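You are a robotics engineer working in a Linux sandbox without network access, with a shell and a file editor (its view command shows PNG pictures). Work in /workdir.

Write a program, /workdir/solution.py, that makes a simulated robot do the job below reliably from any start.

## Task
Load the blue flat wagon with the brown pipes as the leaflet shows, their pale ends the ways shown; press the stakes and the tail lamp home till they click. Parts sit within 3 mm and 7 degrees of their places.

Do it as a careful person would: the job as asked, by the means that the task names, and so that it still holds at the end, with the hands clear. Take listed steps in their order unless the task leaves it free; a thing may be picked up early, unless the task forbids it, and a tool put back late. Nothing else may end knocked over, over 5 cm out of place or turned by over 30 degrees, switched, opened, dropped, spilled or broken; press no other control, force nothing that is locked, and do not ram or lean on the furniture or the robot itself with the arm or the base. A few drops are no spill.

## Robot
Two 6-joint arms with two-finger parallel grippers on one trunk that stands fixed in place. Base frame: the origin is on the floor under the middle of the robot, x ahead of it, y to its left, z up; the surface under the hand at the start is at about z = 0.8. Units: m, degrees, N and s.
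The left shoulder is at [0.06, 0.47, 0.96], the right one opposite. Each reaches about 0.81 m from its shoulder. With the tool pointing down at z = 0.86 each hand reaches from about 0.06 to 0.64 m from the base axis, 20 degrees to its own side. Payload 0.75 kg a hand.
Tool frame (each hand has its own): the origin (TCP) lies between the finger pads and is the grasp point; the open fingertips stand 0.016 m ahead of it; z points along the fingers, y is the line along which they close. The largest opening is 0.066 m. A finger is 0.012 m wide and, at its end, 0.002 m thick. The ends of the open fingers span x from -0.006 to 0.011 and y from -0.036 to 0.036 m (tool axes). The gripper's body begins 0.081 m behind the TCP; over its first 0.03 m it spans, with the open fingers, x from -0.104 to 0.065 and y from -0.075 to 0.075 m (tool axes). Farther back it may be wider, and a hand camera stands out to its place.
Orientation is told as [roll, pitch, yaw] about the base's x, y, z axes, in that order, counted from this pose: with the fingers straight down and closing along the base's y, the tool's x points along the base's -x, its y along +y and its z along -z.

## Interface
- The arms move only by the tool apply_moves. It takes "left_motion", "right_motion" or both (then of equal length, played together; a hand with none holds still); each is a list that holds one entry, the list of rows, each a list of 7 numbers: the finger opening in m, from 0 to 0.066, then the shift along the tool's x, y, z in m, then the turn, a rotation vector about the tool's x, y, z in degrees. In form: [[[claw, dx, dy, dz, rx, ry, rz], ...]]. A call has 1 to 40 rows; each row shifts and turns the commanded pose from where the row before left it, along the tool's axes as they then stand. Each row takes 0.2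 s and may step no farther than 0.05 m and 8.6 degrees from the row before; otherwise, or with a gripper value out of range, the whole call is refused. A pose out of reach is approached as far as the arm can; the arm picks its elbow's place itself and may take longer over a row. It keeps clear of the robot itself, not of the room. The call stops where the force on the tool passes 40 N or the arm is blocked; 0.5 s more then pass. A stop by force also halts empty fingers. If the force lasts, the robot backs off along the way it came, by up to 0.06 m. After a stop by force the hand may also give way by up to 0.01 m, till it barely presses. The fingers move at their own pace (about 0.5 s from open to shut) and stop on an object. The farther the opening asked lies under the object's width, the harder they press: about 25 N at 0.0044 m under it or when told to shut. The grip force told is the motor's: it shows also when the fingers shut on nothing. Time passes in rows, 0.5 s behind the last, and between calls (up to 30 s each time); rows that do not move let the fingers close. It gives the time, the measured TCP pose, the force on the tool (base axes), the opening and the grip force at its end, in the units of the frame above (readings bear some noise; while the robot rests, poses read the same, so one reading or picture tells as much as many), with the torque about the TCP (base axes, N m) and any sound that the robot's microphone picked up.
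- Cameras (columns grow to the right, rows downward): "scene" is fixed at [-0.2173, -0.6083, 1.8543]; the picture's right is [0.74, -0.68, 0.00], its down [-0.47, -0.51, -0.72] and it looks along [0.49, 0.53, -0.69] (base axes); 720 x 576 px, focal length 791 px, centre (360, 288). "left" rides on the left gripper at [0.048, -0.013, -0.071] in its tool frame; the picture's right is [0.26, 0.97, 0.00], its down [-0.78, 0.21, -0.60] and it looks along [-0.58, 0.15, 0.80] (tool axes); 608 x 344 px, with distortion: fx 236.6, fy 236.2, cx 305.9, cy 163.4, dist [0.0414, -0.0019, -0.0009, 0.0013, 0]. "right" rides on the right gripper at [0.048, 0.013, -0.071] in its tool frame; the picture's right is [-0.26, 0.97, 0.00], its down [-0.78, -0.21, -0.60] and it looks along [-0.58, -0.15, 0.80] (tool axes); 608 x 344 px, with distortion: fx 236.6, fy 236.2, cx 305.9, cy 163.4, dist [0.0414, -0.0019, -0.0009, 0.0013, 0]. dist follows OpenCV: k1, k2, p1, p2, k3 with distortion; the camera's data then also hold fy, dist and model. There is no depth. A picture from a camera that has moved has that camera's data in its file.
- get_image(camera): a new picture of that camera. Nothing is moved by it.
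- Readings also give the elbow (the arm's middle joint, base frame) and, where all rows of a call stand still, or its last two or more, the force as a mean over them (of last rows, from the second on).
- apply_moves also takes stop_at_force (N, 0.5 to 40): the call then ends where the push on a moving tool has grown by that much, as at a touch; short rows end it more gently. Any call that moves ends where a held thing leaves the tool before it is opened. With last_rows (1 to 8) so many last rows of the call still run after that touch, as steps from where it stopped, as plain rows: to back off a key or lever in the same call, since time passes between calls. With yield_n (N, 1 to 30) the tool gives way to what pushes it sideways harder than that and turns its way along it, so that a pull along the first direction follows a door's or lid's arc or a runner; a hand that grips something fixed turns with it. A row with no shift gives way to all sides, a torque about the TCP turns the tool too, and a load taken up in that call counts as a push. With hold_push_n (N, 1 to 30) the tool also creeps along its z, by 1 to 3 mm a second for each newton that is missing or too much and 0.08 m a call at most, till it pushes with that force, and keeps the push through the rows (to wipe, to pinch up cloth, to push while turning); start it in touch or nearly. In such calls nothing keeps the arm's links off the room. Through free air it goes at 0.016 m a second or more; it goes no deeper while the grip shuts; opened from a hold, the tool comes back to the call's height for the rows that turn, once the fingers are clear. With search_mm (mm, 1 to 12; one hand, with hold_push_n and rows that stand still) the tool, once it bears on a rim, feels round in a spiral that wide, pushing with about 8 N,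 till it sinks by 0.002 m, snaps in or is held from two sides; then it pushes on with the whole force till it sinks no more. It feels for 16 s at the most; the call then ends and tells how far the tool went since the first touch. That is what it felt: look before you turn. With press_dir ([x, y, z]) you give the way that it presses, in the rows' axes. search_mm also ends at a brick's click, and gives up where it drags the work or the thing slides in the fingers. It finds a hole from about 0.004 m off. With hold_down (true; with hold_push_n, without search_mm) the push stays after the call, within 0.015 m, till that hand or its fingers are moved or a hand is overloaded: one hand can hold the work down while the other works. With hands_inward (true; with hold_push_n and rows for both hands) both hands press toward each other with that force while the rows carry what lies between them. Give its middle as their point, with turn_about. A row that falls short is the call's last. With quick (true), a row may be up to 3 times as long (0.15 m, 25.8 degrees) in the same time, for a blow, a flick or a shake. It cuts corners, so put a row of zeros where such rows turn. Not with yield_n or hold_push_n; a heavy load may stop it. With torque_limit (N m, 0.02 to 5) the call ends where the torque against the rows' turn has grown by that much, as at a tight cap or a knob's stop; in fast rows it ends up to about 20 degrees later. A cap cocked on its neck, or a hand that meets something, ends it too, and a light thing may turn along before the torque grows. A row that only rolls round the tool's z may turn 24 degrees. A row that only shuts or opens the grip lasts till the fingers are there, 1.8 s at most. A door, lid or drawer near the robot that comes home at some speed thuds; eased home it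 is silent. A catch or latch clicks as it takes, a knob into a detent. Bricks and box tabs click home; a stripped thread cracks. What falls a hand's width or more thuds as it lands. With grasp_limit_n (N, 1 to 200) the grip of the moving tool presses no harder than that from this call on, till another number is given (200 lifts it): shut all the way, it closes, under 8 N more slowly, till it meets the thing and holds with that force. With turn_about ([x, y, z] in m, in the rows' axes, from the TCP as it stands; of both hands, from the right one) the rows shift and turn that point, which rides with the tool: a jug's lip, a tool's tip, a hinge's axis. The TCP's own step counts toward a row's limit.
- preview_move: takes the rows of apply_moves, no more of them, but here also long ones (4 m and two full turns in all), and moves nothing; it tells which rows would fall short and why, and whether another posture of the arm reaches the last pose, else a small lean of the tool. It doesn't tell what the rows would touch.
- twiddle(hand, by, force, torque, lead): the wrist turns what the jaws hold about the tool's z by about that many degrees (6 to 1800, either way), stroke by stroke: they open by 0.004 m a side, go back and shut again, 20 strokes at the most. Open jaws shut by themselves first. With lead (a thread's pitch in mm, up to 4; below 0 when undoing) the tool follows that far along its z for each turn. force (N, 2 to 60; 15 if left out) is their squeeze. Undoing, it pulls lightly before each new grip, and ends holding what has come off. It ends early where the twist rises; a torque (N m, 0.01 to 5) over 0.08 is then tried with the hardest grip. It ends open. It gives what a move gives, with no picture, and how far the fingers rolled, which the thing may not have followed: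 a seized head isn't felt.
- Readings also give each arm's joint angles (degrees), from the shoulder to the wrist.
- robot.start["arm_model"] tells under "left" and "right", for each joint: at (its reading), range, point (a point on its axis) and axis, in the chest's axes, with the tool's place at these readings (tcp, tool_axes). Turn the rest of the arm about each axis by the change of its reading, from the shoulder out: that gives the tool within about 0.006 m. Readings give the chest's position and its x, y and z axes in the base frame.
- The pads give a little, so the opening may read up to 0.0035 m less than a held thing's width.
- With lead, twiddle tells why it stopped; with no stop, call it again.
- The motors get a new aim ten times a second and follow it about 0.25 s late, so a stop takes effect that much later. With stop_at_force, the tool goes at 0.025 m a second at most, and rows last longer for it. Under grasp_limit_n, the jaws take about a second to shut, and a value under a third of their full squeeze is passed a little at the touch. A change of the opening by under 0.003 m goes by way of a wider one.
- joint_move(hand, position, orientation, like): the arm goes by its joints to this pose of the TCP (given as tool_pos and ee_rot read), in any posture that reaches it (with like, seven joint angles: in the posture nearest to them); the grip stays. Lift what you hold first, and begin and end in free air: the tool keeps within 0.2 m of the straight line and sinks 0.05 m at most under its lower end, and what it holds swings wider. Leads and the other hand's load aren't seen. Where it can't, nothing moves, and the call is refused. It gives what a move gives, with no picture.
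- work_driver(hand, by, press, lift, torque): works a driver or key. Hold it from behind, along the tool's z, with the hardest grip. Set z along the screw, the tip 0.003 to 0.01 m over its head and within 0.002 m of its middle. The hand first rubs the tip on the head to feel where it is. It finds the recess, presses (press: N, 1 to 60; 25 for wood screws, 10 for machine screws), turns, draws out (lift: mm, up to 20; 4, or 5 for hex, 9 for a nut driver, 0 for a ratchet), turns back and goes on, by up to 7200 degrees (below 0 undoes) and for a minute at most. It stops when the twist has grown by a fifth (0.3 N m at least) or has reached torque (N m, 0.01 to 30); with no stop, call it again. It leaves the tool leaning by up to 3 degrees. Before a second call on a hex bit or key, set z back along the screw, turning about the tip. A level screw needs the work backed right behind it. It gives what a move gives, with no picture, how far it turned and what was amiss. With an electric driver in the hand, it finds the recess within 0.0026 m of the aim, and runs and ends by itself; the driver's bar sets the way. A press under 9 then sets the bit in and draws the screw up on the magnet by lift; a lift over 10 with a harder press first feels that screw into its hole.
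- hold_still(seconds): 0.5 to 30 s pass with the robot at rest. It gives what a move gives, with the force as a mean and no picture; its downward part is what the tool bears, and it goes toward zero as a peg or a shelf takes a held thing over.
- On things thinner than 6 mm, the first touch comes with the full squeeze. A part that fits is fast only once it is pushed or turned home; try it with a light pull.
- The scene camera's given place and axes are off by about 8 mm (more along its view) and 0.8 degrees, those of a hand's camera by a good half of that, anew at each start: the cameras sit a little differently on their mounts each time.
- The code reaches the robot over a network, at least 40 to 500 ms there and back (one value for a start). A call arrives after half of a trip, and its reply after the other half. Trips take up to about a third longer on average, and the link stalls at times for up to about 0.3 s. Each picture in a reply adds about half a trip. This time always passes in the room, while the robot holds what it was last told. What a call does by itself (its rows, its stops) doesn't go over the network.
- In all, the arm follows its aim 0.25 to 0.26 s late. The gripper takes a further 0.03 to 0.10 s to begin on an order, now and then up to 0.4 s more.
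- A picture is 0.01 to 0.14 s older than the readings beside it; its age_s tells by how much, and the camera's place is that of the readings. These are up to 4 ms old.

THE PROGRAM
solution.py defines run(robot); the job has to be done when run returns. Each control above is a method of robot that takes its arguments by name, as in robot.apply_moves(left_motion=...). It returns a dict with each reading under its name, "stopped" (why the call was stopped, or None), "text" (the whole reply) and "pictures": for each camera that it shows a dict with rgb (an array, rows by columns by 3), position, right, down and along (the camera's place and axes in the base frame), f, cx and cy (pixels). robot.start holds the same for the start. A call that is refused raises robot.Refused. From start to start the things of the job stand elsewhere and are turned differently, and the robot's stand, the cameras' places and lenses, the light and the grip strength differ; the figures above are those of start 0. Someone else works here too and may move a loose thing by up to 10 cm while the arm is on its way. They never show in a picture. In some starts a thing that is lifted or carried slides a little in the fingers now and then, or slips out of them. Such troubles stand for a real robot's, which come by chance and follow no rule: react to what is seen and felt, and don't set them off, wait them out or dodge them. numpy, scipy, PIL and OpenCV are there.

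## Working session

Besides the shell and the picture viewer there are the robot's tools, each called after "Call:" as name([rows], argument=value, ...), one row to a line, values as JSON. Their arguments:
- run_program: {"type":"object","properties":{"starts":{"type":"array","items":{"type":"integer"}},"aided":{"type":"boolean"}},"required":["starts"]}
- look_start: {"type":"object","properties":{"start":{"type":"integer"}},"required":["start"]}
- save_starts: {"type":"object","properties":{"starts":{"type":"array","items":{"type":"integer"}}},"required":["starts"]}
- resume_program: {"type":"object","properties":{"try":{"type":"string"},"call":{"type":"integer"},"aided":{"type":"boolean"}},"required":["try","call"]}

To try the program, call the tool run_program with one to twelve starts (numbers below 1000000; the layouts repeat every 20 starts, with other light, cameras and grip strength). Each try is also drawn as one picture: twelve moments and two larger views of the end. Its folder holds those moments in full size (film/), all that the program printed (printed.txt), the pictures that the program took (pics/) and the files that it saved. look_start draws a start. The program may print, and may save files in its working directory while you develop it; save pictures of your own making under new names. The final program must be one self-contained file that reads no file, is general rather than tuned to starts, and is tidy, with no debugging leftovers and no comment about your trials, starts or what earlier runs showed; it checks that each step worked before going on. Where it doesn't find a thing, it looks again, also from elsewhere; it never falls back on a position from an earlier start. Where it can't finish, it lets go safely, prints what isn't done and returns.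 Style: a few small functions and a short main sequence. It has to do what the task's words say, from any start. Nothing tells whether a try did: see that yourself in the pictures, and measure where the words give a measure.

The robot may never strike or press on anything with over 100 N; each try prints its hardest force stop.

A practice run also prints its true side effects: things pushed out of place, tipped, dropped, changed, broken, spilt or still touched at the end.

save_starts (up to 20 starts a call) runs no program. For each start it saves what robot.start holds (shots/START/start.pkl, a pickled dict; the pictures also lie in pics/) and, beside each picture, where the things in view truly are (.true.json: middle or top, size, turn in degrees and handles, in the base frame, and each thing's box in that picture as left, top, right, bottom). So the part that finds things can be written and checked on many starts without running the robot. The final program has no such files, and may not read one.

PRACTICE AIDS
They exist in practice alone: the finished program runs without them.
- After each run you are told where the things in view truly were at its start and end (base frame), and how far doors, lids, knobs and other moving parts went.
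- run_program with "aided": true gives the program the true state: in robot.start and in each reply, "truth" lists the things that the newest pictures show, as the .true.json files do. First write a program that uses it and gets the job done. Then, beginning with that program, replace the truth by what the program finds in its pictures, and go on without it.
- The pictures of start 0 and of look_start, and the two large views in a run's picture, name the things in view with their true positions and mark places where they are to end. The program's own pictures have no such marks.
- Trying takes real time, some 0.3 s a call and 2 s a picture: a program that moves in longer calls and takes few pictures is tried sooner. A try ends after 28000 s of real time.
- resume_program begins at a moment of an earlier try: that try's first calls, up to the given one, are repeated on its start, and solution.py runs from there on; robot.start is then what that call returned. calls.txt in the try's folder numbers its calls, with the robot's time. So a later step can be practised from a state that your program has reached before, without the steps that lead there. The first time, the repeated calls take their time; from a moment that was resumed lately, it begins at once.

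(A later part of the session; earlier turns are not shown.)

```bash
cd /workdir; wc -l src/*.py; cat build.sh; cat src/a_*.py src/b_*.py
```

```text
  117 src/a_geometry.py
  168 src/b_vision.py
  250 src/c_arm.py
   80 src/d_scene.py
  204 src/e_parts.py
  159 src/f_motion.py
   72 src/g_bench.py
  150 src/h_plan.py
  191 src/i_handle.py
   97 src/j_main.py
   32 src/x_dev.py
   22 src/y_creep.py
   86 src/y_hook.py
   11 src/y_prev.py
 1639 total
#!/bin/bash
# build.sh [experiment]: dev build; build.sh final: strips DBG lines
cd /workdir/src
if [ "$1" = final ]; then cat [a-w]_*.py | grep -v '# DBG$' > ../solution.py; else cat [a-w]_*.py x_dev.py $1 > ../solution.py; fi
python -m py_compile ../solution.py && wc -l ../solution.py
"""Loads the pipe wagon as its leaflet shows.

Lengths are in mm and angles in degrees. Poses are 4x4 matrices in the wagon's frame: the origin
is on the loading board under the wagon's middle, y runs along the wagon away from its lamp pin,
z is up. Each arm finds its own place and joint errors in that frame by looking at the wagon.
"""
import contextlib
import copy
import itertools
from dataclasses import dataclass

import cv2
import numpy as np
from scipy.ndimage import gaussian_filter1d
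from scipy.spatial.transform import Rotation


class Setback(Exception):
    """A step did not work out."""


# ---------------------------------------------------------------- poses and solids

X, Y, Z = np.eye(3)


def shift(x=0.0, y=0.0, z=0.0):
    place = np.stack(np.broadcast_arrays(x, y, z), -1)
    pose = np.tile(np.eye(4), place.shape[:-1] + (1, 1))
    pose[..., :3, 3] = place
    return pose


def spin(axis, angle):
    angle = np.radians(angle)
    i, j = {"x": (1, 2), "y": (2, 0), "z": (0, 1)}[axis]
    pose = np.tile(np.eye(4), np.shape(angle) + (1, 1))
    pose[..., i, i] = pose[..., j, j] = np.cos(angle)
    pose[..., j, i], pose[..., i, j] = np.sin(angle), -np.sin(angle)
    return pose


def twist(step):
    """The pose for a shift followed by a rotation vector."""
    step = np.array(step, float)
    pose = shift(step[..., 0], step[..., 1], step[..., 2])
    pose[..., :3, :3] = Rotation.from_rotvec(step[..., 3:], degrees=True).as_matrix()
    return pose


def untwist(pose):
    turn = Rotation.from_matrix(pose[..., :3, :3].copy()).as_rotvec(degrees=True)
    return np.concatenate([pose[..., :3, 3], turn], -1)


def inv(pose):
    return np.linalg.inv(pose)


def norm(vector):
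    return np.linalg.norm(vector, axis=-1)


def unit(vector):
    return vector / (norm(vector)[..., None] + 1e-12)


def moved(pose, points):
    return points @ np.swapaxes(pose[..., :3, :3], -1, -2) + pose[..., None, :3, 3]


def combinations(*values):
    """One flat array for each argument; together they run through all combinations."""
    return [grid.ravel().astype(float) for grid in np.meshgrid(*values, indexing="ij")]


class Solid:
    """A box, or a cylinder about its z axis."""

    def __init__(self, pose, half, is_round=False):
        self.pose, self.half, self.is_round = pose, np.array(half, float), is_round
        self.extent = np.abs(pose[:3, :3]) @ self.half

    def at(self, pose):
        return Solid(pose @ self.pose, self.half, self.is_round)

    def distance(self, points):
        local = np.abs((points - self.pose[:3, 3]) @ self.pose[:3, :3])
        if self.is_round:
            over = np.stack([norm(local[..., :2]), local[..., 2]], -1) - self.half[1:]
        else:
            over = local - self.half
        return norm(np.maximum(over, 0)) + np.minimum(over.max(-1), 0)


def box(*spans):
    spans = np.array(spans, float)
    return Solid(shift(*spans.mean(1)), np.abs(spans[:, 1] - spans[:, 0]) / 2)


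def post(x, y, radius, low, high):
    return Solid(shift(x, y, (low + high) / 2), [radius, radius, (high - low) / 2], True)


def distance(points, solids, limit=40.0):
    """How far each point is from the nearest solid, up to a limit."""
    flat = points.reshape(-1, 3)
    result = np.full(len(flat), limit)
    x, y, z = np.ascontiguousarray(flat.T)
    for solid in solids:
        (cx, cy, cz), (rx, ry, rz) = solid.pose[:3, 3], solid.extent + limit
        near = np.flatnonzero((abs(z - cz) < rz) & (abs(y - cy) < ry) & (abs(x - cx) < rx))
        if len(near):
            result[near] = np.minimum(result[near], solid.distance(flat[near]))
    return result.reshape(points.shape[:-1])


# ---------------------------------------------------------------- fitting outlines to pictures

# How an edge shows: weights on the relative rise of red, green and blue towards the inside of
# the thing, and whether it is a thin dark line instead of a step.
BLUE = (-2, 0, 2, 0)
RED = (1.4, -1.4, 0, 0)
YELLOW = (0.4, 0.9, -1.3, 0)
BROWN = (2.6, -2, -0.6, 0)
WOOD = (2.2, 0.6, -1.5, 0)
DARK = (-0.67, -0.67, -0.67, 0)
SEAM = (2.8, 2.8, 2.8, 1)
COARSE = (5, 4, 3, 2, 2, 1.5, 1.2, 1, 0.8, 0.8)
FINE = (2, 1.5, 1.2, 1, 0.8, 0.8)


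def edge(points, along, inward, look):
    columns = (points, along, inward, look)
    return np.hstack([np.broadcast_to(c, (len(points), np.shape(c)[-1])) for c in columns])


def line(start, end, inward, look, count):
    start, end = np.array(start, float), np.array(end, float)
    points = start + (np.arange(count)[:, None] + 0.5) / count * (end - start)
    return edge(points, unit(end - start), inward, look)


def circle(centre, radius, look, count=20):
    out = spin("z", np.arange(count) * 360 / count)[:, :3, 0]
    return edge(centre + radius * out, np.cross(Z, out), -out, look)


class View:
    """A hand camera's picture, with the camera's pose and the pixels the fingers leave free."""

    def __init__(self, picture, q, width):
        self.lens = {key: picture[key] for key in ("f", "fy", "cx", "cy", "dist")}
        self.rgb, self.q, self.width = picture["rgb"], q, width
        self.free = np.ones(self.rgb.shape[:2], np.float32)
        self.pose = np.eye(4)

    def logarithm(self):
        return np.log(cv2.GaussianBlur(self.rgb.astype(np.float32), (0, 0), 0.5) + 12)

    def project(self, points):
        local = (points - self.pose[:3, 3]) @ self.pose[:3, :3]
        depth = np.maximum(local[..., 2], 1.0)
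        x, y = local[..., 0] / depth, local[..., 1] / depth
        k1, k2, p1, p2, _ = self.lens["dist"]
        square = np.minimum(x * x + y * y, 4)
        scale = 1 + k1 * square + k2 * square ** 2
        u = x * scale + 2 * p1 * x * y + p2 * (square + 2 * x * x)
        v = y * scale + 2 * p2 * x * y + p1 * (square + 2 * y * y)
        return np.stack([self.lens["cx"] + self.lens["f"] * u,
                         self.lens["cy"] + self.lens["fy"] * v], -1)

    def sees(self, points, solids=()):
        """Which points are in the picture and hidden neither by the fingers nor by solids."""
        seen = sample(self.free, self.project(points), cv2.BORDER_CONSTANT) > 0.99
        if solids and seen.any():
            to_eye = self.pose[:3, 3] - points[seen]
            steps = np.r_[1.5, 3:100:3, 100:300:8]
            steps = np.minimum(steps, norm(to_eye)[:, None])[..., None]
            rays = points[seen][:, None] + steps * unit(to_eye)[:, None]
            seen[seen] = distance(rays, solids, 1.0).min(1) > -0.7
        return seen


def sample(image, pixels, border=cv2.BORDER_REPLICATE):
    flat = np.clip(pixels.reshape(-1, 2), -1e4, 1e4).astype(np.float32)
    grid = np.pad(flat, ((0, 512 - len(flat) % 512), (0, 0))).reshape(-1, 512, 2)
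    values = cv2.remap(image, grid, None, cv2.INTER_LINEAR, borderMode=border)
    return values.reshape(-1, *image.shape[2:])[:len(flat)].reshape(pixels.shape[:-1] + image.shape[2:])


def trace(view, edges, pose):
    """Edge points in the picture: pixels, pixels per mm of shift, and the ways along and inward."""
    points = moved(pose, edges[:, :3])
    pixels = view.project(points)
    slope = np.stack([view.project(points + 0.01 * axis) - pixels for axis in pose[:3, :3].T], -1) * 100
    along = unit(np.einsum("nij,nj->ni", slope, edges[:, 3:6]))
    across = along[:, ::-1] * (-1, 1)
    return pixels, slope, along, across * np.sign(np.einsum("ni,nij,nj->n", across, slope, edges[:, 6:9]))[:, None]


def match(view, edges, pose, blur, thinning):
    """For each edge point: how far off the picture shows it, how clearly, and its derivatives."""
    pixels, slope, along, across = trace(view, edges, pose)
    offsets = np.arange(-int(3 * blur) - 4, int(3 * blur) + 4.1, 0.5)
    is_step = 1 - edges[:, 12:]
    path = pixels[:, None] + (offsets + thinning * is_step)[..., None] * across[:, None]
    colours = np.mean([sample(view.rgb, path + k * along[:, None]) for k in (-1.2, 0, 1.2)], 0) + 12
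    rise = np.where(is_step[..., None], 6 * gaussian_filter1d(colours, 1.5, 1, order=1),
                    11 * gaussian_filter1d(colours, 1.7, 1, order=2))
    level = gaussian_filter1d(colours, 1.5, 1)
    response = np.maximum(np.einsum("nmc,nc->nm", 2 * rise[:, 5:-5] / (level[:, :-10] + level[:, 10:]), edges[:, 9:12]), 0)
    before, here, after = response[:, :-2], response[:, 1:-1], response[:, 2:]
    is_peak = (here >= before) & (here > after)
    peaks = offsets[6:-6] + is_peak * 0.25 * (before - after) / np.minimum(before + after - 2 * here, -1e-9)
    votes = is_peak * np.minimum(here, 0.7) ** 2 * np.exp(-0.5 * (peaks / blur) ** 2)
    total = votes.sum(1)
    pull = np.einsum("ni,nij->nj", across, slope)
    jacobian = np.hstack([pull, np.radians(np.cross(edges[:, :3], pull)), is_step])
    return (votes * peaks).sum(1) / (total + 1e-9), total / (total + 0.15), jacobian


class Fit:
    """Moves outlines onto pictures, from a guess that may be off by `spread` in its own axes.

    Blur makes things look a little fatter or thinner than they are; that is fitted too.
    """

    def __init__(self, sights, guess, spread, blurs=COARSE, start=None):
        prior = np.diag(1 / np.square([*spread, 0.4]))
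        sights = [(view, edges) for view, edges in sights if len(edges)]
        self.pose = guess if start is None else start
        self.support, self.share, self.thinning, information = 0.0, 0.0, 0.0, 0.0
        for blur in blurs if sights else ():
            matches = [match(view, edges, self.pose, blur, self.thinning) for view, edges in sights]
            error, weight, jacobian = map(np.concatenate, zip(*matches))
            trust = weight / (1 + len(weight) / 25) / min(blur, 1) ** 2 * 4
            information = jacobian.T @ (jacobian * trust[:, None])
            drift = np.r_[untwist(inv(guess) @ self.pose), self.thinning]
            step = np.linalg.solve(information + prior, jacobian.T @ (trust * error) - prior @ drift)
            self.pose, self.thinning = self.pose @ twist(step[:6]), np.clip(self.thinning + step[6], -1.2, 1.2)
            self.support, self.share = weight.sum(), weight.mean()
        self.covariance = np.linalg.inv(information + prior)[:6, :6]


class ColourMap:
    """How much each pixel of a view looks like each material, and how far its ray goes."""

    def __init__(self, view, tint, solids):
        self.view = view
        red, yellow = np.moveaxis(-np.diff(view.logarithm()) - tint, -1, 0)
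        maps = {"yellow": np.clip((yellow - red - 0.18) / 0.2, 0, 1),
                "red": np.clip((red - yellow - 0.33) / 0.2, 0, 1)}
        maps["brown"] = np.clip((red - 0.7 * yellow - 0.06) / 0.08, 0, 1) * (1 - maps["red"])
        maps["wood"] = np.clip((red + yellow - 0.08) / 0.15, 0, 1) * np.clip(1 - sum(maps.values()), 0, 1)
        self.maps = {name: cv2.GaussianBlur(np.uint8(255 * image), (0, 0), 1) for name, image in maps.items()}
        lens, (rows, columns) = view.lens, view.free.shape
        matrix = np.array([(lens["f"], 0, lens["cx"]), (0, lens["fy"], lens["cy"]), (0, 0, 1)])
        pixels = np.stack(np.meshgrid(np.arange(1.5, columns, 4), np.arange(1.5, rows, 4)), -1)
        flat = cv2.undistortPoints(pixels.reshape(-1, 1, 2), matrix, np.array(lens["dist"]))[:, 0]
        rays, depth = unit(np.c_[flat, np.ones(len(flat))]) @ view.pose[:3, :3].T, np.zeros(len(flat))
        for _ in range(24):
            depth += distance(view.pose[:3, 3] + depth[:, None] * rays, solids, 50.0)
        self.depth = view.free * cv2.resize(depth.reshape(pixels.shape[:2]).astype(np.float32), (columns, rows))

    def clearness(self, points, pixels):
        span = norm(points - self.view.pose[:3, 3])
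        return (span < sample(self.depth, pixels) * 1.02) * np.minimum(200 / span, 1.2) ** 3

    def erase(self, centres, radii):
        sizes = self.view.lens["f"] * (radii + 1.5) / np.maximum((centres - self.view.pose[:3, 3]) @ self.view.pose[:3, 2], 50)
        for pixel, size in zip(np.clip(self.view.project(centres), -3e3, 3e3), sizes):
            for image in self.maps.values():
                cv2.circle(image, np.int32(pixel).tolist(), int(size) + 1, 0, -1)


def evidence(maps, colour, points):
    """How much points have a colour in the pictures that show them."""
    total, weights = 0.0, 0.06
    for colours in maps:
        pixels = colours.view.project(points)
        weight = colours.clearness(points, pixels)
        total, weights = total + weight * sample(colours.maps[colour], pixels) / 255, weights + weight
    return total / weights
```

```bash
cd /workdir; cat src/c_*.py src/d_*.py
```

```text
# ---------------------------------------------------------------- the arms

UPPER_ARM, FOREARM, HAND = np.array([59.55, 0, 300]), 300.0, 199.7
JOINT_LOW = np.array([-170, -95, 24, -170, 7, -172])
JOINT_HIGH = np.array([170, 68, 165, 170, 122, 172])
WIDE_OPEN = 66.0
# A finger's section by its z in the tool frame: z, its two ends in x, its inner and outer face.
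FINGER = np.array([(-62, -24, 32, 4, 24), (-30, -17, 22, 4, 19.5), (-12, -11, 14.5, 2.5, 14.1),
                   (16, -1.1, 8.4, 0, 2.3)])


def links(side, q):
    """The poses of elbow, wrist and tool, from the shoulder."""
    q = np.moveaxis(q, -1, 0)
    elbow = spin("z", side * q[0]) @ spin("y", q[1]) @ shift(*UPPER_ARM) @ spin("y", q[2] - 90)
    wrist = elbow @ shift(x=FOREARM) @ spin("x", side * q[3]) @ spin("y", q[4])
    return elbow, wrist, wrist @ spin("x", side * q[5]) @ spin("y", 90) @ shift(z=HAND)


def joints(side, tool):
    """The joint angles for a tool pose given from the shoulder; NaN where it is too far."""
    x, y, z = np.moveaxis(tool[..., :3, 3] - HAND * tool[..., :3, 2], -1, 0)
    span, upper = np.sqrt(x * x + y * y + z * z), norm(UPPER_ARM)
    crank, heading = np.degrees(np.arctan2(UPPER_ARM[0], UPPER_ARM[2])), np.degrees(np.arctan2(y, x))
    with np.errstate(invalid="ignore"):
        lift = np.arccos((upper ** 2 + span ** 2 - FOREARM ** 2) / (2 * upper * span))
        bend = np.arccos((span ** 2 - upper ** 2 - FOREARM ** 2) / (2 * upper * FOREARM))
    lean, bend = np.degrees(np.arctan2(np.hypot(x, y), z) - lift) - crank, np.degrees(bend) + crank
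    m = spin("y", 90 - lean - bend) @ spin("z", -heading) @ tool @ spin("y", -90)
    wrist = np.degrees([side * np.arctan2(m[..., 1, 0], -m[..., 2, 0]),
                        np.arccos(np.clip(m[..., 0, 0], -1, 1)),
                        side * np.arctan2(m[..., 0, 1], m[..., 0, 2])])
    return np.stack([side * heading, lean, bend, *wrist], -1)


def finger_section(z):
    return [np.interp(z, FINGER[:, 0], column) for column in FINGER.T[1:]]


def finger_outline(width):
    edges = []
    for s in (-1, 1):
        y = s * width / 2
        edges += [line((8.42, y + s * 2.3, 16), (14.15, y + s * 14.11, -12), -X, DARK, 24),
                  line((7.5, y, 16), (0, y, 16), s * Y, DARK, 10),
                  line((-1.12, y, 16), (-15.45, y + s * 3.77, -25), X, DARK, 30)]
    return np.vstack(edges)


def hand_balls(side):
    """Balls that fill the shut hand: x, y, z, radius, and which way each goes as the hand opens."""
    balls = []
    for z in (15, 13, 10.5, 7, 2, -4, -11, -19, -28, -38, -49, -60):
        low, high, inner, outer = finger_section(z)
        r = (outer - inner) / 2
        for x in np.linspace(low + 0.8 * r, high - 0.8 * r, 3):
            balls += [(x, s * (inner + r), z, r, s) for s in (-1, 1)]
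    balls += [(x, y, -92, 22, 0) for x in (-12, 16) for y in np.linspace(-60, 60, 6)]
    balls += [(55, 13 * side, -77, 17, 0), (45, 13 * side, -100, 20, 0)]
    balls += [(x, 0, z, 28, 0) for x in (-82, -55) for z in (-108, -128)]
    balls += [(0, 0, z, 39, 0) for z in (-130, -160, -190)]
    return np.array(balls)


class Joints:
    """Learns how far each joint rests from its aim, by its load and the way it last moved."""

    def __init__(self):
        self.gain = np.array([(0, 0, 0.33, 0), (2.6, 0, 0.35, 1.1), (3.4, 0, 0.4, 1.1),
                              (6, 0, 0.25, 2), (6, 0, 0.25, 2), (0, 0, 0.3, 0)])
        self.doubt = np.array([np.diag(np.square([s, 0.2, 0.12, s / 2])) for s in (0, 1, 1, 6, 6, 0)])

    @staticmethod
    def terms(side, q, way):
        elbow, wrist, tool = links(side, q[..., None, :] + np.vstack([np.zeros(6), 0.01 * np.eye(6)]))
        height = 0.3 * elbow[..., 2, 3] + 0.4 * wrist[..., 2, 3] + 0.3 * tool[..., 2, 3]
        load = np.degrees(height[..., :1] - height[..., 1:]) / 10
        return np.stack([load, np.ones_like(load), -way + 0 * load, -way * abs(load)], -1)

    def lag(self, side, q, way):
        return (self.terms(side, q, way) * self.gain).sum(-1)

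    def learn(self, side, q, way, lag):
        for j, terms in enumerate(self.terms(side, q, way)):
            doubt = self.doubt[j] + np.diag(np.square([0, 0.02, 0.015, 0]))
            gain = doubt @ terms / (terms @ doubt @ terms + 0.2 ** 2)
            if way[j]:
                self.gain[j] += gain * np.clip(lag[j] - terms @ self.gain[j], -1, 1)
                self.doubt[j] = doubt - np.outer(gain, terms @ doubt)


class Arm:
    """One arm with its camera, and what it has learnt about its own errors."""

    def __init__(self, robot, name):
        self.robot, self.name, self.side = robot, name, -1 if name == "left" else 1
        start = robot.start
        self.shoulder = np.round(1000 * np.array(start["chest position"])) + (60, -470 * self.side, 0)
        self.aim, self.opening, self.has_clicked = None, WIDE_OPEN, False
        self.read(start)
        self.soft, self.balls, self.sightings = Joints(), hand_balls(self.side), []
        self.given_mount = inv(links(self.side, self.q)[2]) @ self.told_camera(start["pictures"][name])
        self.mount = self.given_mount
        # The shoulder's place, the offsets of the joints and a small twist of the hand.
        self.errors = np.r_[self.shoulder - (0, 0, BOARD_HEIGHT), np.zeros(12)]
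        # What it holds, posed in the tool frame: as last seen, and as it is expected to sit.
        self.load, self.hold = None, None
        self.tint, self.last_view = None, None

    def read(self, reply):
        turn = Rotation.from_euler("xyz", reply[self.name + "_ee_rot"], degrees=True).as_matrix()
        tool = shift(*(1000 * np.array(reply[self.name + "_tool_pos"]) - self.shoulder))
        tool[:3, :3] = turn * (-1, 1, -1)
        self.q = joints(self.side, tool)
        self.width = 1000 * reply[self.name + "_width"]
        self.has_clicked |= any(sound in str(reply.get("heard")) for sound in ("snap", "click"))
        self.force, self.reply = np.array(reply[self.name + "_contact_force"]), reply  # DBG

    def told_camera(self, picture):
        pose = shift(*(1000 * np.array(picture["position"]) - self.shoulder))
        axes = np.array([picture["right"], picture["down"], picture["along"]]).T
        pose[:3, :3] = Rotation.from_matrix(axes).as_matrix()
        return pose

    def tool(self, q=None, errors=None):
        q, errors = self.q if q is None else q, self.errors if errors is None else errors
        return shift(*errors[:3]) @ links(self.side, q + errors[3:9])[2] @ twist(errors[9:])

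    def solve(self, tool, reserve=0.0):
        """The joint readings that put the tool at a pose; NaN where the arm cannot."""
        q = joints(self.side, shift(*-self.errors[:3]) @ tool @ inv(twist(self.errors[9:])))
        q = q - self.errors[3:9]
        return np.where(((q > JOINT_LOW + reserve) & (q < JOINT_HIGH - reserve)).all(-1, keepdims=True), q, np.nan)

    def body(self, q, opening):
        """Centres and radii of balls that fill hand and arm."""
        elbow, wrist, _ = links(self.side, q + self.errors[3:9])
        hand = moved(self.tool(q), self.balls[:, :3] + np.outer(self.balls[:, 4], Y) * opening / 2)
        forearm = moved(elbow, np.outer(np.linspace(0, FOREARM, 7), X))
        upper = elbow[..., None, :3, 3] * np.linspace(0.3, 0.85, 4)[:, None]
        limbs = np.concatenate([forearm, upper], -2) + self.errors[:3]
        return np.concatenate([hand, limbs], -2), np.r_[self.balls[:, 3], np.full(11, 42)]

    def take_command(self):
        """Gives the arm an aim that is known exactly, where it stands."""
        self.aim = self.q - self.soft.lag(self.side, self.q, 0)
        pose = links(self.side, self.aim)[2]
        turn = Rotation.from_matrix(pose[:3, :3] * (-1, 1, -1)).as_euler("xyz", degrees=True)
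        self.read(self.robot.joint_move(hand=self.name, orientation=turn.tolist(),
                                        position=((pose[:3, 3] + self.shoulder) / 1000).tolist()))

    def send(self, aims):
        """Plays joint aims as rows."""
        poses = links(self.side, np.vstack([self.aim, aims]))[2]
        rows = []
        for step in untwist(inv(poses[:-1]) @ poses[1:]):
            count = int(max(norm(step[:3]) / 49, norm(step[3:]) / 8.5)) + 1
            parts = twist(np.outer(np.arange(count + 1) / count, step))
            rows += [[self.opening / 1000, *(row[:3] / 1000), *row[3:]]
                     for row in untwist(inv(parts[:-1]) @ parts[1:])]
        for first in range(0, len(rows), 40):
            motion = {self.name + "_motion": [np.array(rows[first:first + 40]).tolist()]}
            reply = self.robot.apply_moves(**motion)
            self.read(reply)
            if reply["stopped"]:
                self.take_command()
                raise Setback(f"the {self.name} arm was stopped ({reply['stopped']})")
        self.aim = aims[-1]

    def grip(self, opening):
        if opening != self.opening:
            self.opening = opening
            self.send(np.array([self.aim] * 3))

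    def follow(self, path, touching=False):
        """Moves along joint readings, one a row, aiming past the joints' sag and friction."""
        if np.isnan(path).any():
            raise Setback("the place is out of reach")
        ways, last, way = [], self.q, np.zeros(6)
        for q in path:
            moving = abs(q - last) > 0.03
            way, last = np.where(moving, np.sign(q - last), way), np.where(moving, q, last)
            ways.append(way)
        self.send(path - self.soft.lag(self.side, path, np.array(ways)))
        if not touching:
            self.soft.learn(self.side, self.q, way, self.q - self.aim)
        note("follow", self.name, path[-1], way, self.q, self.aim, self.force, self.reply[self.name + "_ft_torque"], touching, None)  # DBG

    def look(self):
        picture = self.robot.get_image(camera=self.name)["pictures"][self.name]
        view = View(picture, joints(self.side, self.told_camera(picture) @ inv(self.given_mount)), self.width)
        self.locate(view)
        self.last_view = view
        note("view", self.name, view)  # DBG
        return view

    def locate(self, view, fingers=(-1, 1)):
        """Gives a picture its pose and masks the fingers in it."""
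        view.pose = self.mount
        view.free[:] = 0
        view.free[3:-3, 3:-3] = 1
        for s in fingers:
            for levels in ((16, -12), (-12, -30), (-30, -45)):
                corners = [(x, s * (view.width / 2 + y), z) for z in levels for section in [finger_section(z)]
                           for x in section[:2] for y in section[2:]]
                hull = cv2.convexHull(np.clip(view.project(np.array(corners)), -3e3, 3e3).astype(np.int32))
                cv2.fillConvexPoly(view.free, hull, 0)
                cv2.polylines(view.free, [hull], True, 0, 6)
        view.pose = self.tool(view.q) @ self.mount

    def find_fingers(self, views):
        """Finds how the camera sits on the hand from the fingers, which stay dark in all pictures."""
        mean = np.mean([view.rgb for view in views], 0).astype(np.float32)
        view = View({**views[0].lens, "rgb": np.minimum(mean, 130) + 25}, None, WIDE_OPEN)
        view.pose = self.given_mount
        edges = finger_outline(WIDE_OPEN)
        light = cv2.GaussianBlur(np.clip((mean.max(2) - 35) / 35, 0, 1), (0, 0), 1)
        places = np.stack(combinations(*[np.arange(-18, 18.1, step) for step in (1, 1, 2)]), -1)
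        pixels, inward = view.project(edges[::2, :3] + places[:, None]), trace(view, edges[::2], np.eye(4))[3]
        contrast = sample(light, pixels - 3 * inward) - 2 * sample(light, pixels + 3 * inward)
        fit = Fit([(view, edges)], shift(*places[contrast.mean(1).argmax()]), (5, 5, 5, 0.4, 0.4, 0.4))
        note("fingers", self.name, untwist(fit.pose), fit.share)  # DBG
        if fit.share < 0.5:
            raise Setback(f"the {self.name} camera does not show the fingers")
        self.mount = inv(fit.pose) @ self.given_mount
        note("mount", self.name, self.mount)  # DBG

    def calibrate(self, view, fit):
        """Adds a sighting of the wagon and fits the arm's errors to all sightings."""
        floor = np.diag(np.square([0.25, 0.25, 0.25, 0.1, 0.1, 0.1]))
        whiten = np.linalg.cholesky(np.linalg.inv(fit.covariance + floor)).T
        self.sightings.append((view.q, inv(view.pose) @ fit.pose, whiten))
        q, wagon, whiten = map(np.array, zip(*self.sightings))
        usual = np.r_[self.errors[:2], self.shoulder[2] - BOARD_HEIGHT, np.zeros(12)]
        spread = np.r_[100, 100, 6, np.full(6, 2.5), np.full(3, 2.0), np.full(3, 0.5)]

        def misfit(errors):
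            return np.einsum("nij,nj->ni", whiten, untwist(self.tool(q, errors) @ self.mount @ wagon))

        for round_ in range(6):
            now = misfit(self.errors)
            weight = 1 / np.sqrt(1 + (round_ > 1) * np.square(now).sum(1, keepdims=True) / 25)
            slopes = [(weight * (misfit(self.errors + 0.01 * e) - now)).ravel() * 100 for e in np.eye(15)]
            system = np.vstack([np.transpose(slopes), np.diag(1 / spread)])
            wanted = np.r_[-(weight * now).ravel(), (usual - self.errors) / spread]
            self.errors = self.errors + np.linalg.lstsq(system, wanted, rcond=None)[0]
        self.locate(view)
        note("calibrated", self.name, self.errors, norm(now))  # DBG


# ---------------------------------------------------------------- the wagon and its surroundings

BOARD_HEIGHT = 814.0
DECK, SOCKET_TOP, STAKE_TOP = 51.4, 63.0, 132.0
SOCKETS = [(x, y) for x in (38, -38) for y in (-42, 42)]
PIN = (0, -99)
BOARD = ((-188, 99), (-314, 560))
CRADLES = [(-162 + 47 * number, -224) for number in range(6)]
LEAFLET = Solid(shift(-19, 342, 128) @ spin("y", 30) @ shift(x=2), (4, 213, 151))
WAGON = [box((-44.5, 44.5), (-111, 111), (36, DECK)), box((-36, 36), (-124, 124), (0, 46)),
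         *[post(x, y, 7, DECK, SOCKET_TOP) for x, y in SOCKETS],
         *[box((-32, 32), (y - 6, y + 6), (DECK, 57)) for y in (-42, 42)],
         *[box((-7, 7), (y - 6, y + 6), (DECK, 63)) for y in (-42, 42)],
         post(*PIN, 2, DECK, 63)]
FIXTURES = [box((-230, 900), (-900, 900), (-100, 0)),
            LEAFLET, box((10, 130), (135, 550), (0, 160)),
            *[box((s * 44, s * 57), (-21, 21), (0, 48)) for s in (-1, 1)],
            *[box((-34, 34), (s * 124, s * 134), (0, 52)) for s in (-1, 1)],
            *[box((x - 13, x + 13), (y + d - 4, y + d + 4), (0, 10)) for x, y in CRADLES for d in (-42, 42)],
            post(121, -231, 9, 0, 205), box((110, 130), (-300, -215), (170, 205)),
            box((100, 128), (-240, -162), (0, 6)), box((110, 135), (-215, -160), (0, 65)),
            box((-115, 5), (-480, -338), (0, 75)),
            box((160, 230), (-110, 150), (0, 110))]


def wagon_outline():
    edges = [circle((*PIN, 52.2), 8, RED)]
    for s in (-1, 1):
        for low, high in ((-105, -55), (-30, 30), (55, 105)):
            edges += [line((s * 41.4, low, DECK), (s * 41.4, high, DECK), s * X, BLUE, 12),
                      line((s * 44.5, low, DECK), (s * 44.5, high, DECK), -s * X, BLUE, 12)]
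        edges += [line((-40, s * 108, DECK), (40, s * 108, DECK), s * Y, BLUE, 18),
                  line((-40, s * 111, DECK), (40, s * 111, DECK), -s * Y, BLUE, 18)]
    for x, y in SOCKETS:
        edges += [circle((x, y, SOCKET_TOP), 4.2, DARK), circle((x, y, SOCKET_TOP), 7.5, BLUE)]
    edges += [line((-40, y, DECK), (40, y, DECK), Y, SEAM, 12) for y in range(-100, 101, 10)
              if abs(y) != 40]
    return np.vstack(edges)


WAGON_OUTLINE = wagon_outline()


def fit_wagon(view, solids, spread, guess=np.eye(4), blurs=COARSE, stakes=()):
    points = moved(guess, WAGON_OUTLINE[:, :3])
    steep = unit(view.pose[:3, 3] - points)[:, 2] > 0.25
    edges = [WAGON_OUTLINE[steep & view.sees(points, [solid.at(guess) for solid in solids])]]
    edges += [stake.edges(view, solids, np.eye(4))[0] for stake in stakes]
    return Fit([(view, np.vstack(edges))], guess, spread, blurs)


def search_wagon(view, centre, reach):
    """Fits the wagon, which may be anywhere within `reach` of a point."""
    colour = view.logarithm()
    colour -= np.median(colour[view.free > 0], 0)
    lit = view.free * (view.rgb.max(2) > 35)
    blue = cv2.GaussianBlur(np.clip((colour[..., 2] - colour[..., 0] - 0.15) / 0.3, 0, 1) * lit, (0, 0), 1.5)
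    red = cv2.GaussianBlur(np.clip((colour[..., 0] - colour[..., 1] - 0.4) / 0.3, 0, 1) * lit, (0, 0), 1.5)
    frame = [(x, y, 59) for x in range(-40, 41, 10) for y in (-42, 42)]
    frame += [(x, y, DECK) for x in (-43, 43) for y in range(-100, 101, 25)]
    frame += [(x, y, DECK) for x in (-30, 0, 30) for y in (-110, 110)]
    planks = [(x, y, DECK) for x in (-25, 0, 25) for y in (-90, -65, -20, 0, 20, 65, 90)]
    span = np.arange(-reach, reach + 1, 6)
    x, y, z, yaw = combinations(centre[0] + span, centre[1] + span, (-20, 0, 20), np.arange(-12, 13, 4))
    poses = shift(x, y, z) @ spin("z", yaw)
    poses = poses[sample(blue, view.project(moved(poses, np.array(frame[6:12])))).mean(1) > 0.15]
    if not len(poses):
        return None
    score = sum(weight * sample(image, view.project(moved(poses, np.array(points))), cv2.BORDER_CONSTANT).mean(1)
                for image, points, weight in ((blue, frame, 1), (blue, planks, -1), (red, [(*PIN, 53)], 0.15)))
    fits = []
    for guess in poses[np.argsort(-score)[:6]]:
        for tilt in ((0, 0), (5, 0), (-5, 0), (0, 5), (0, -5)):
            fit = fit_wagon(view, (), (20, 20, 20, 5, 5, 5), guess @ shift(z=DECK) @ twist((0, 0, 0, *tilt, 0)) @ shift(z=-DECK))
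            fits.append(fit_wagon(view, (), (20, 20, 20, 5, 5, 5), fit.pose, FINE))
    best = max(fits, key=lambda fit: fit.support * fit.share)
    note("search", untwist(best.pose), best.support, best.share, score.max())  # DBG
    return best if best.support > 60 and best.share > 0.35 else None
```

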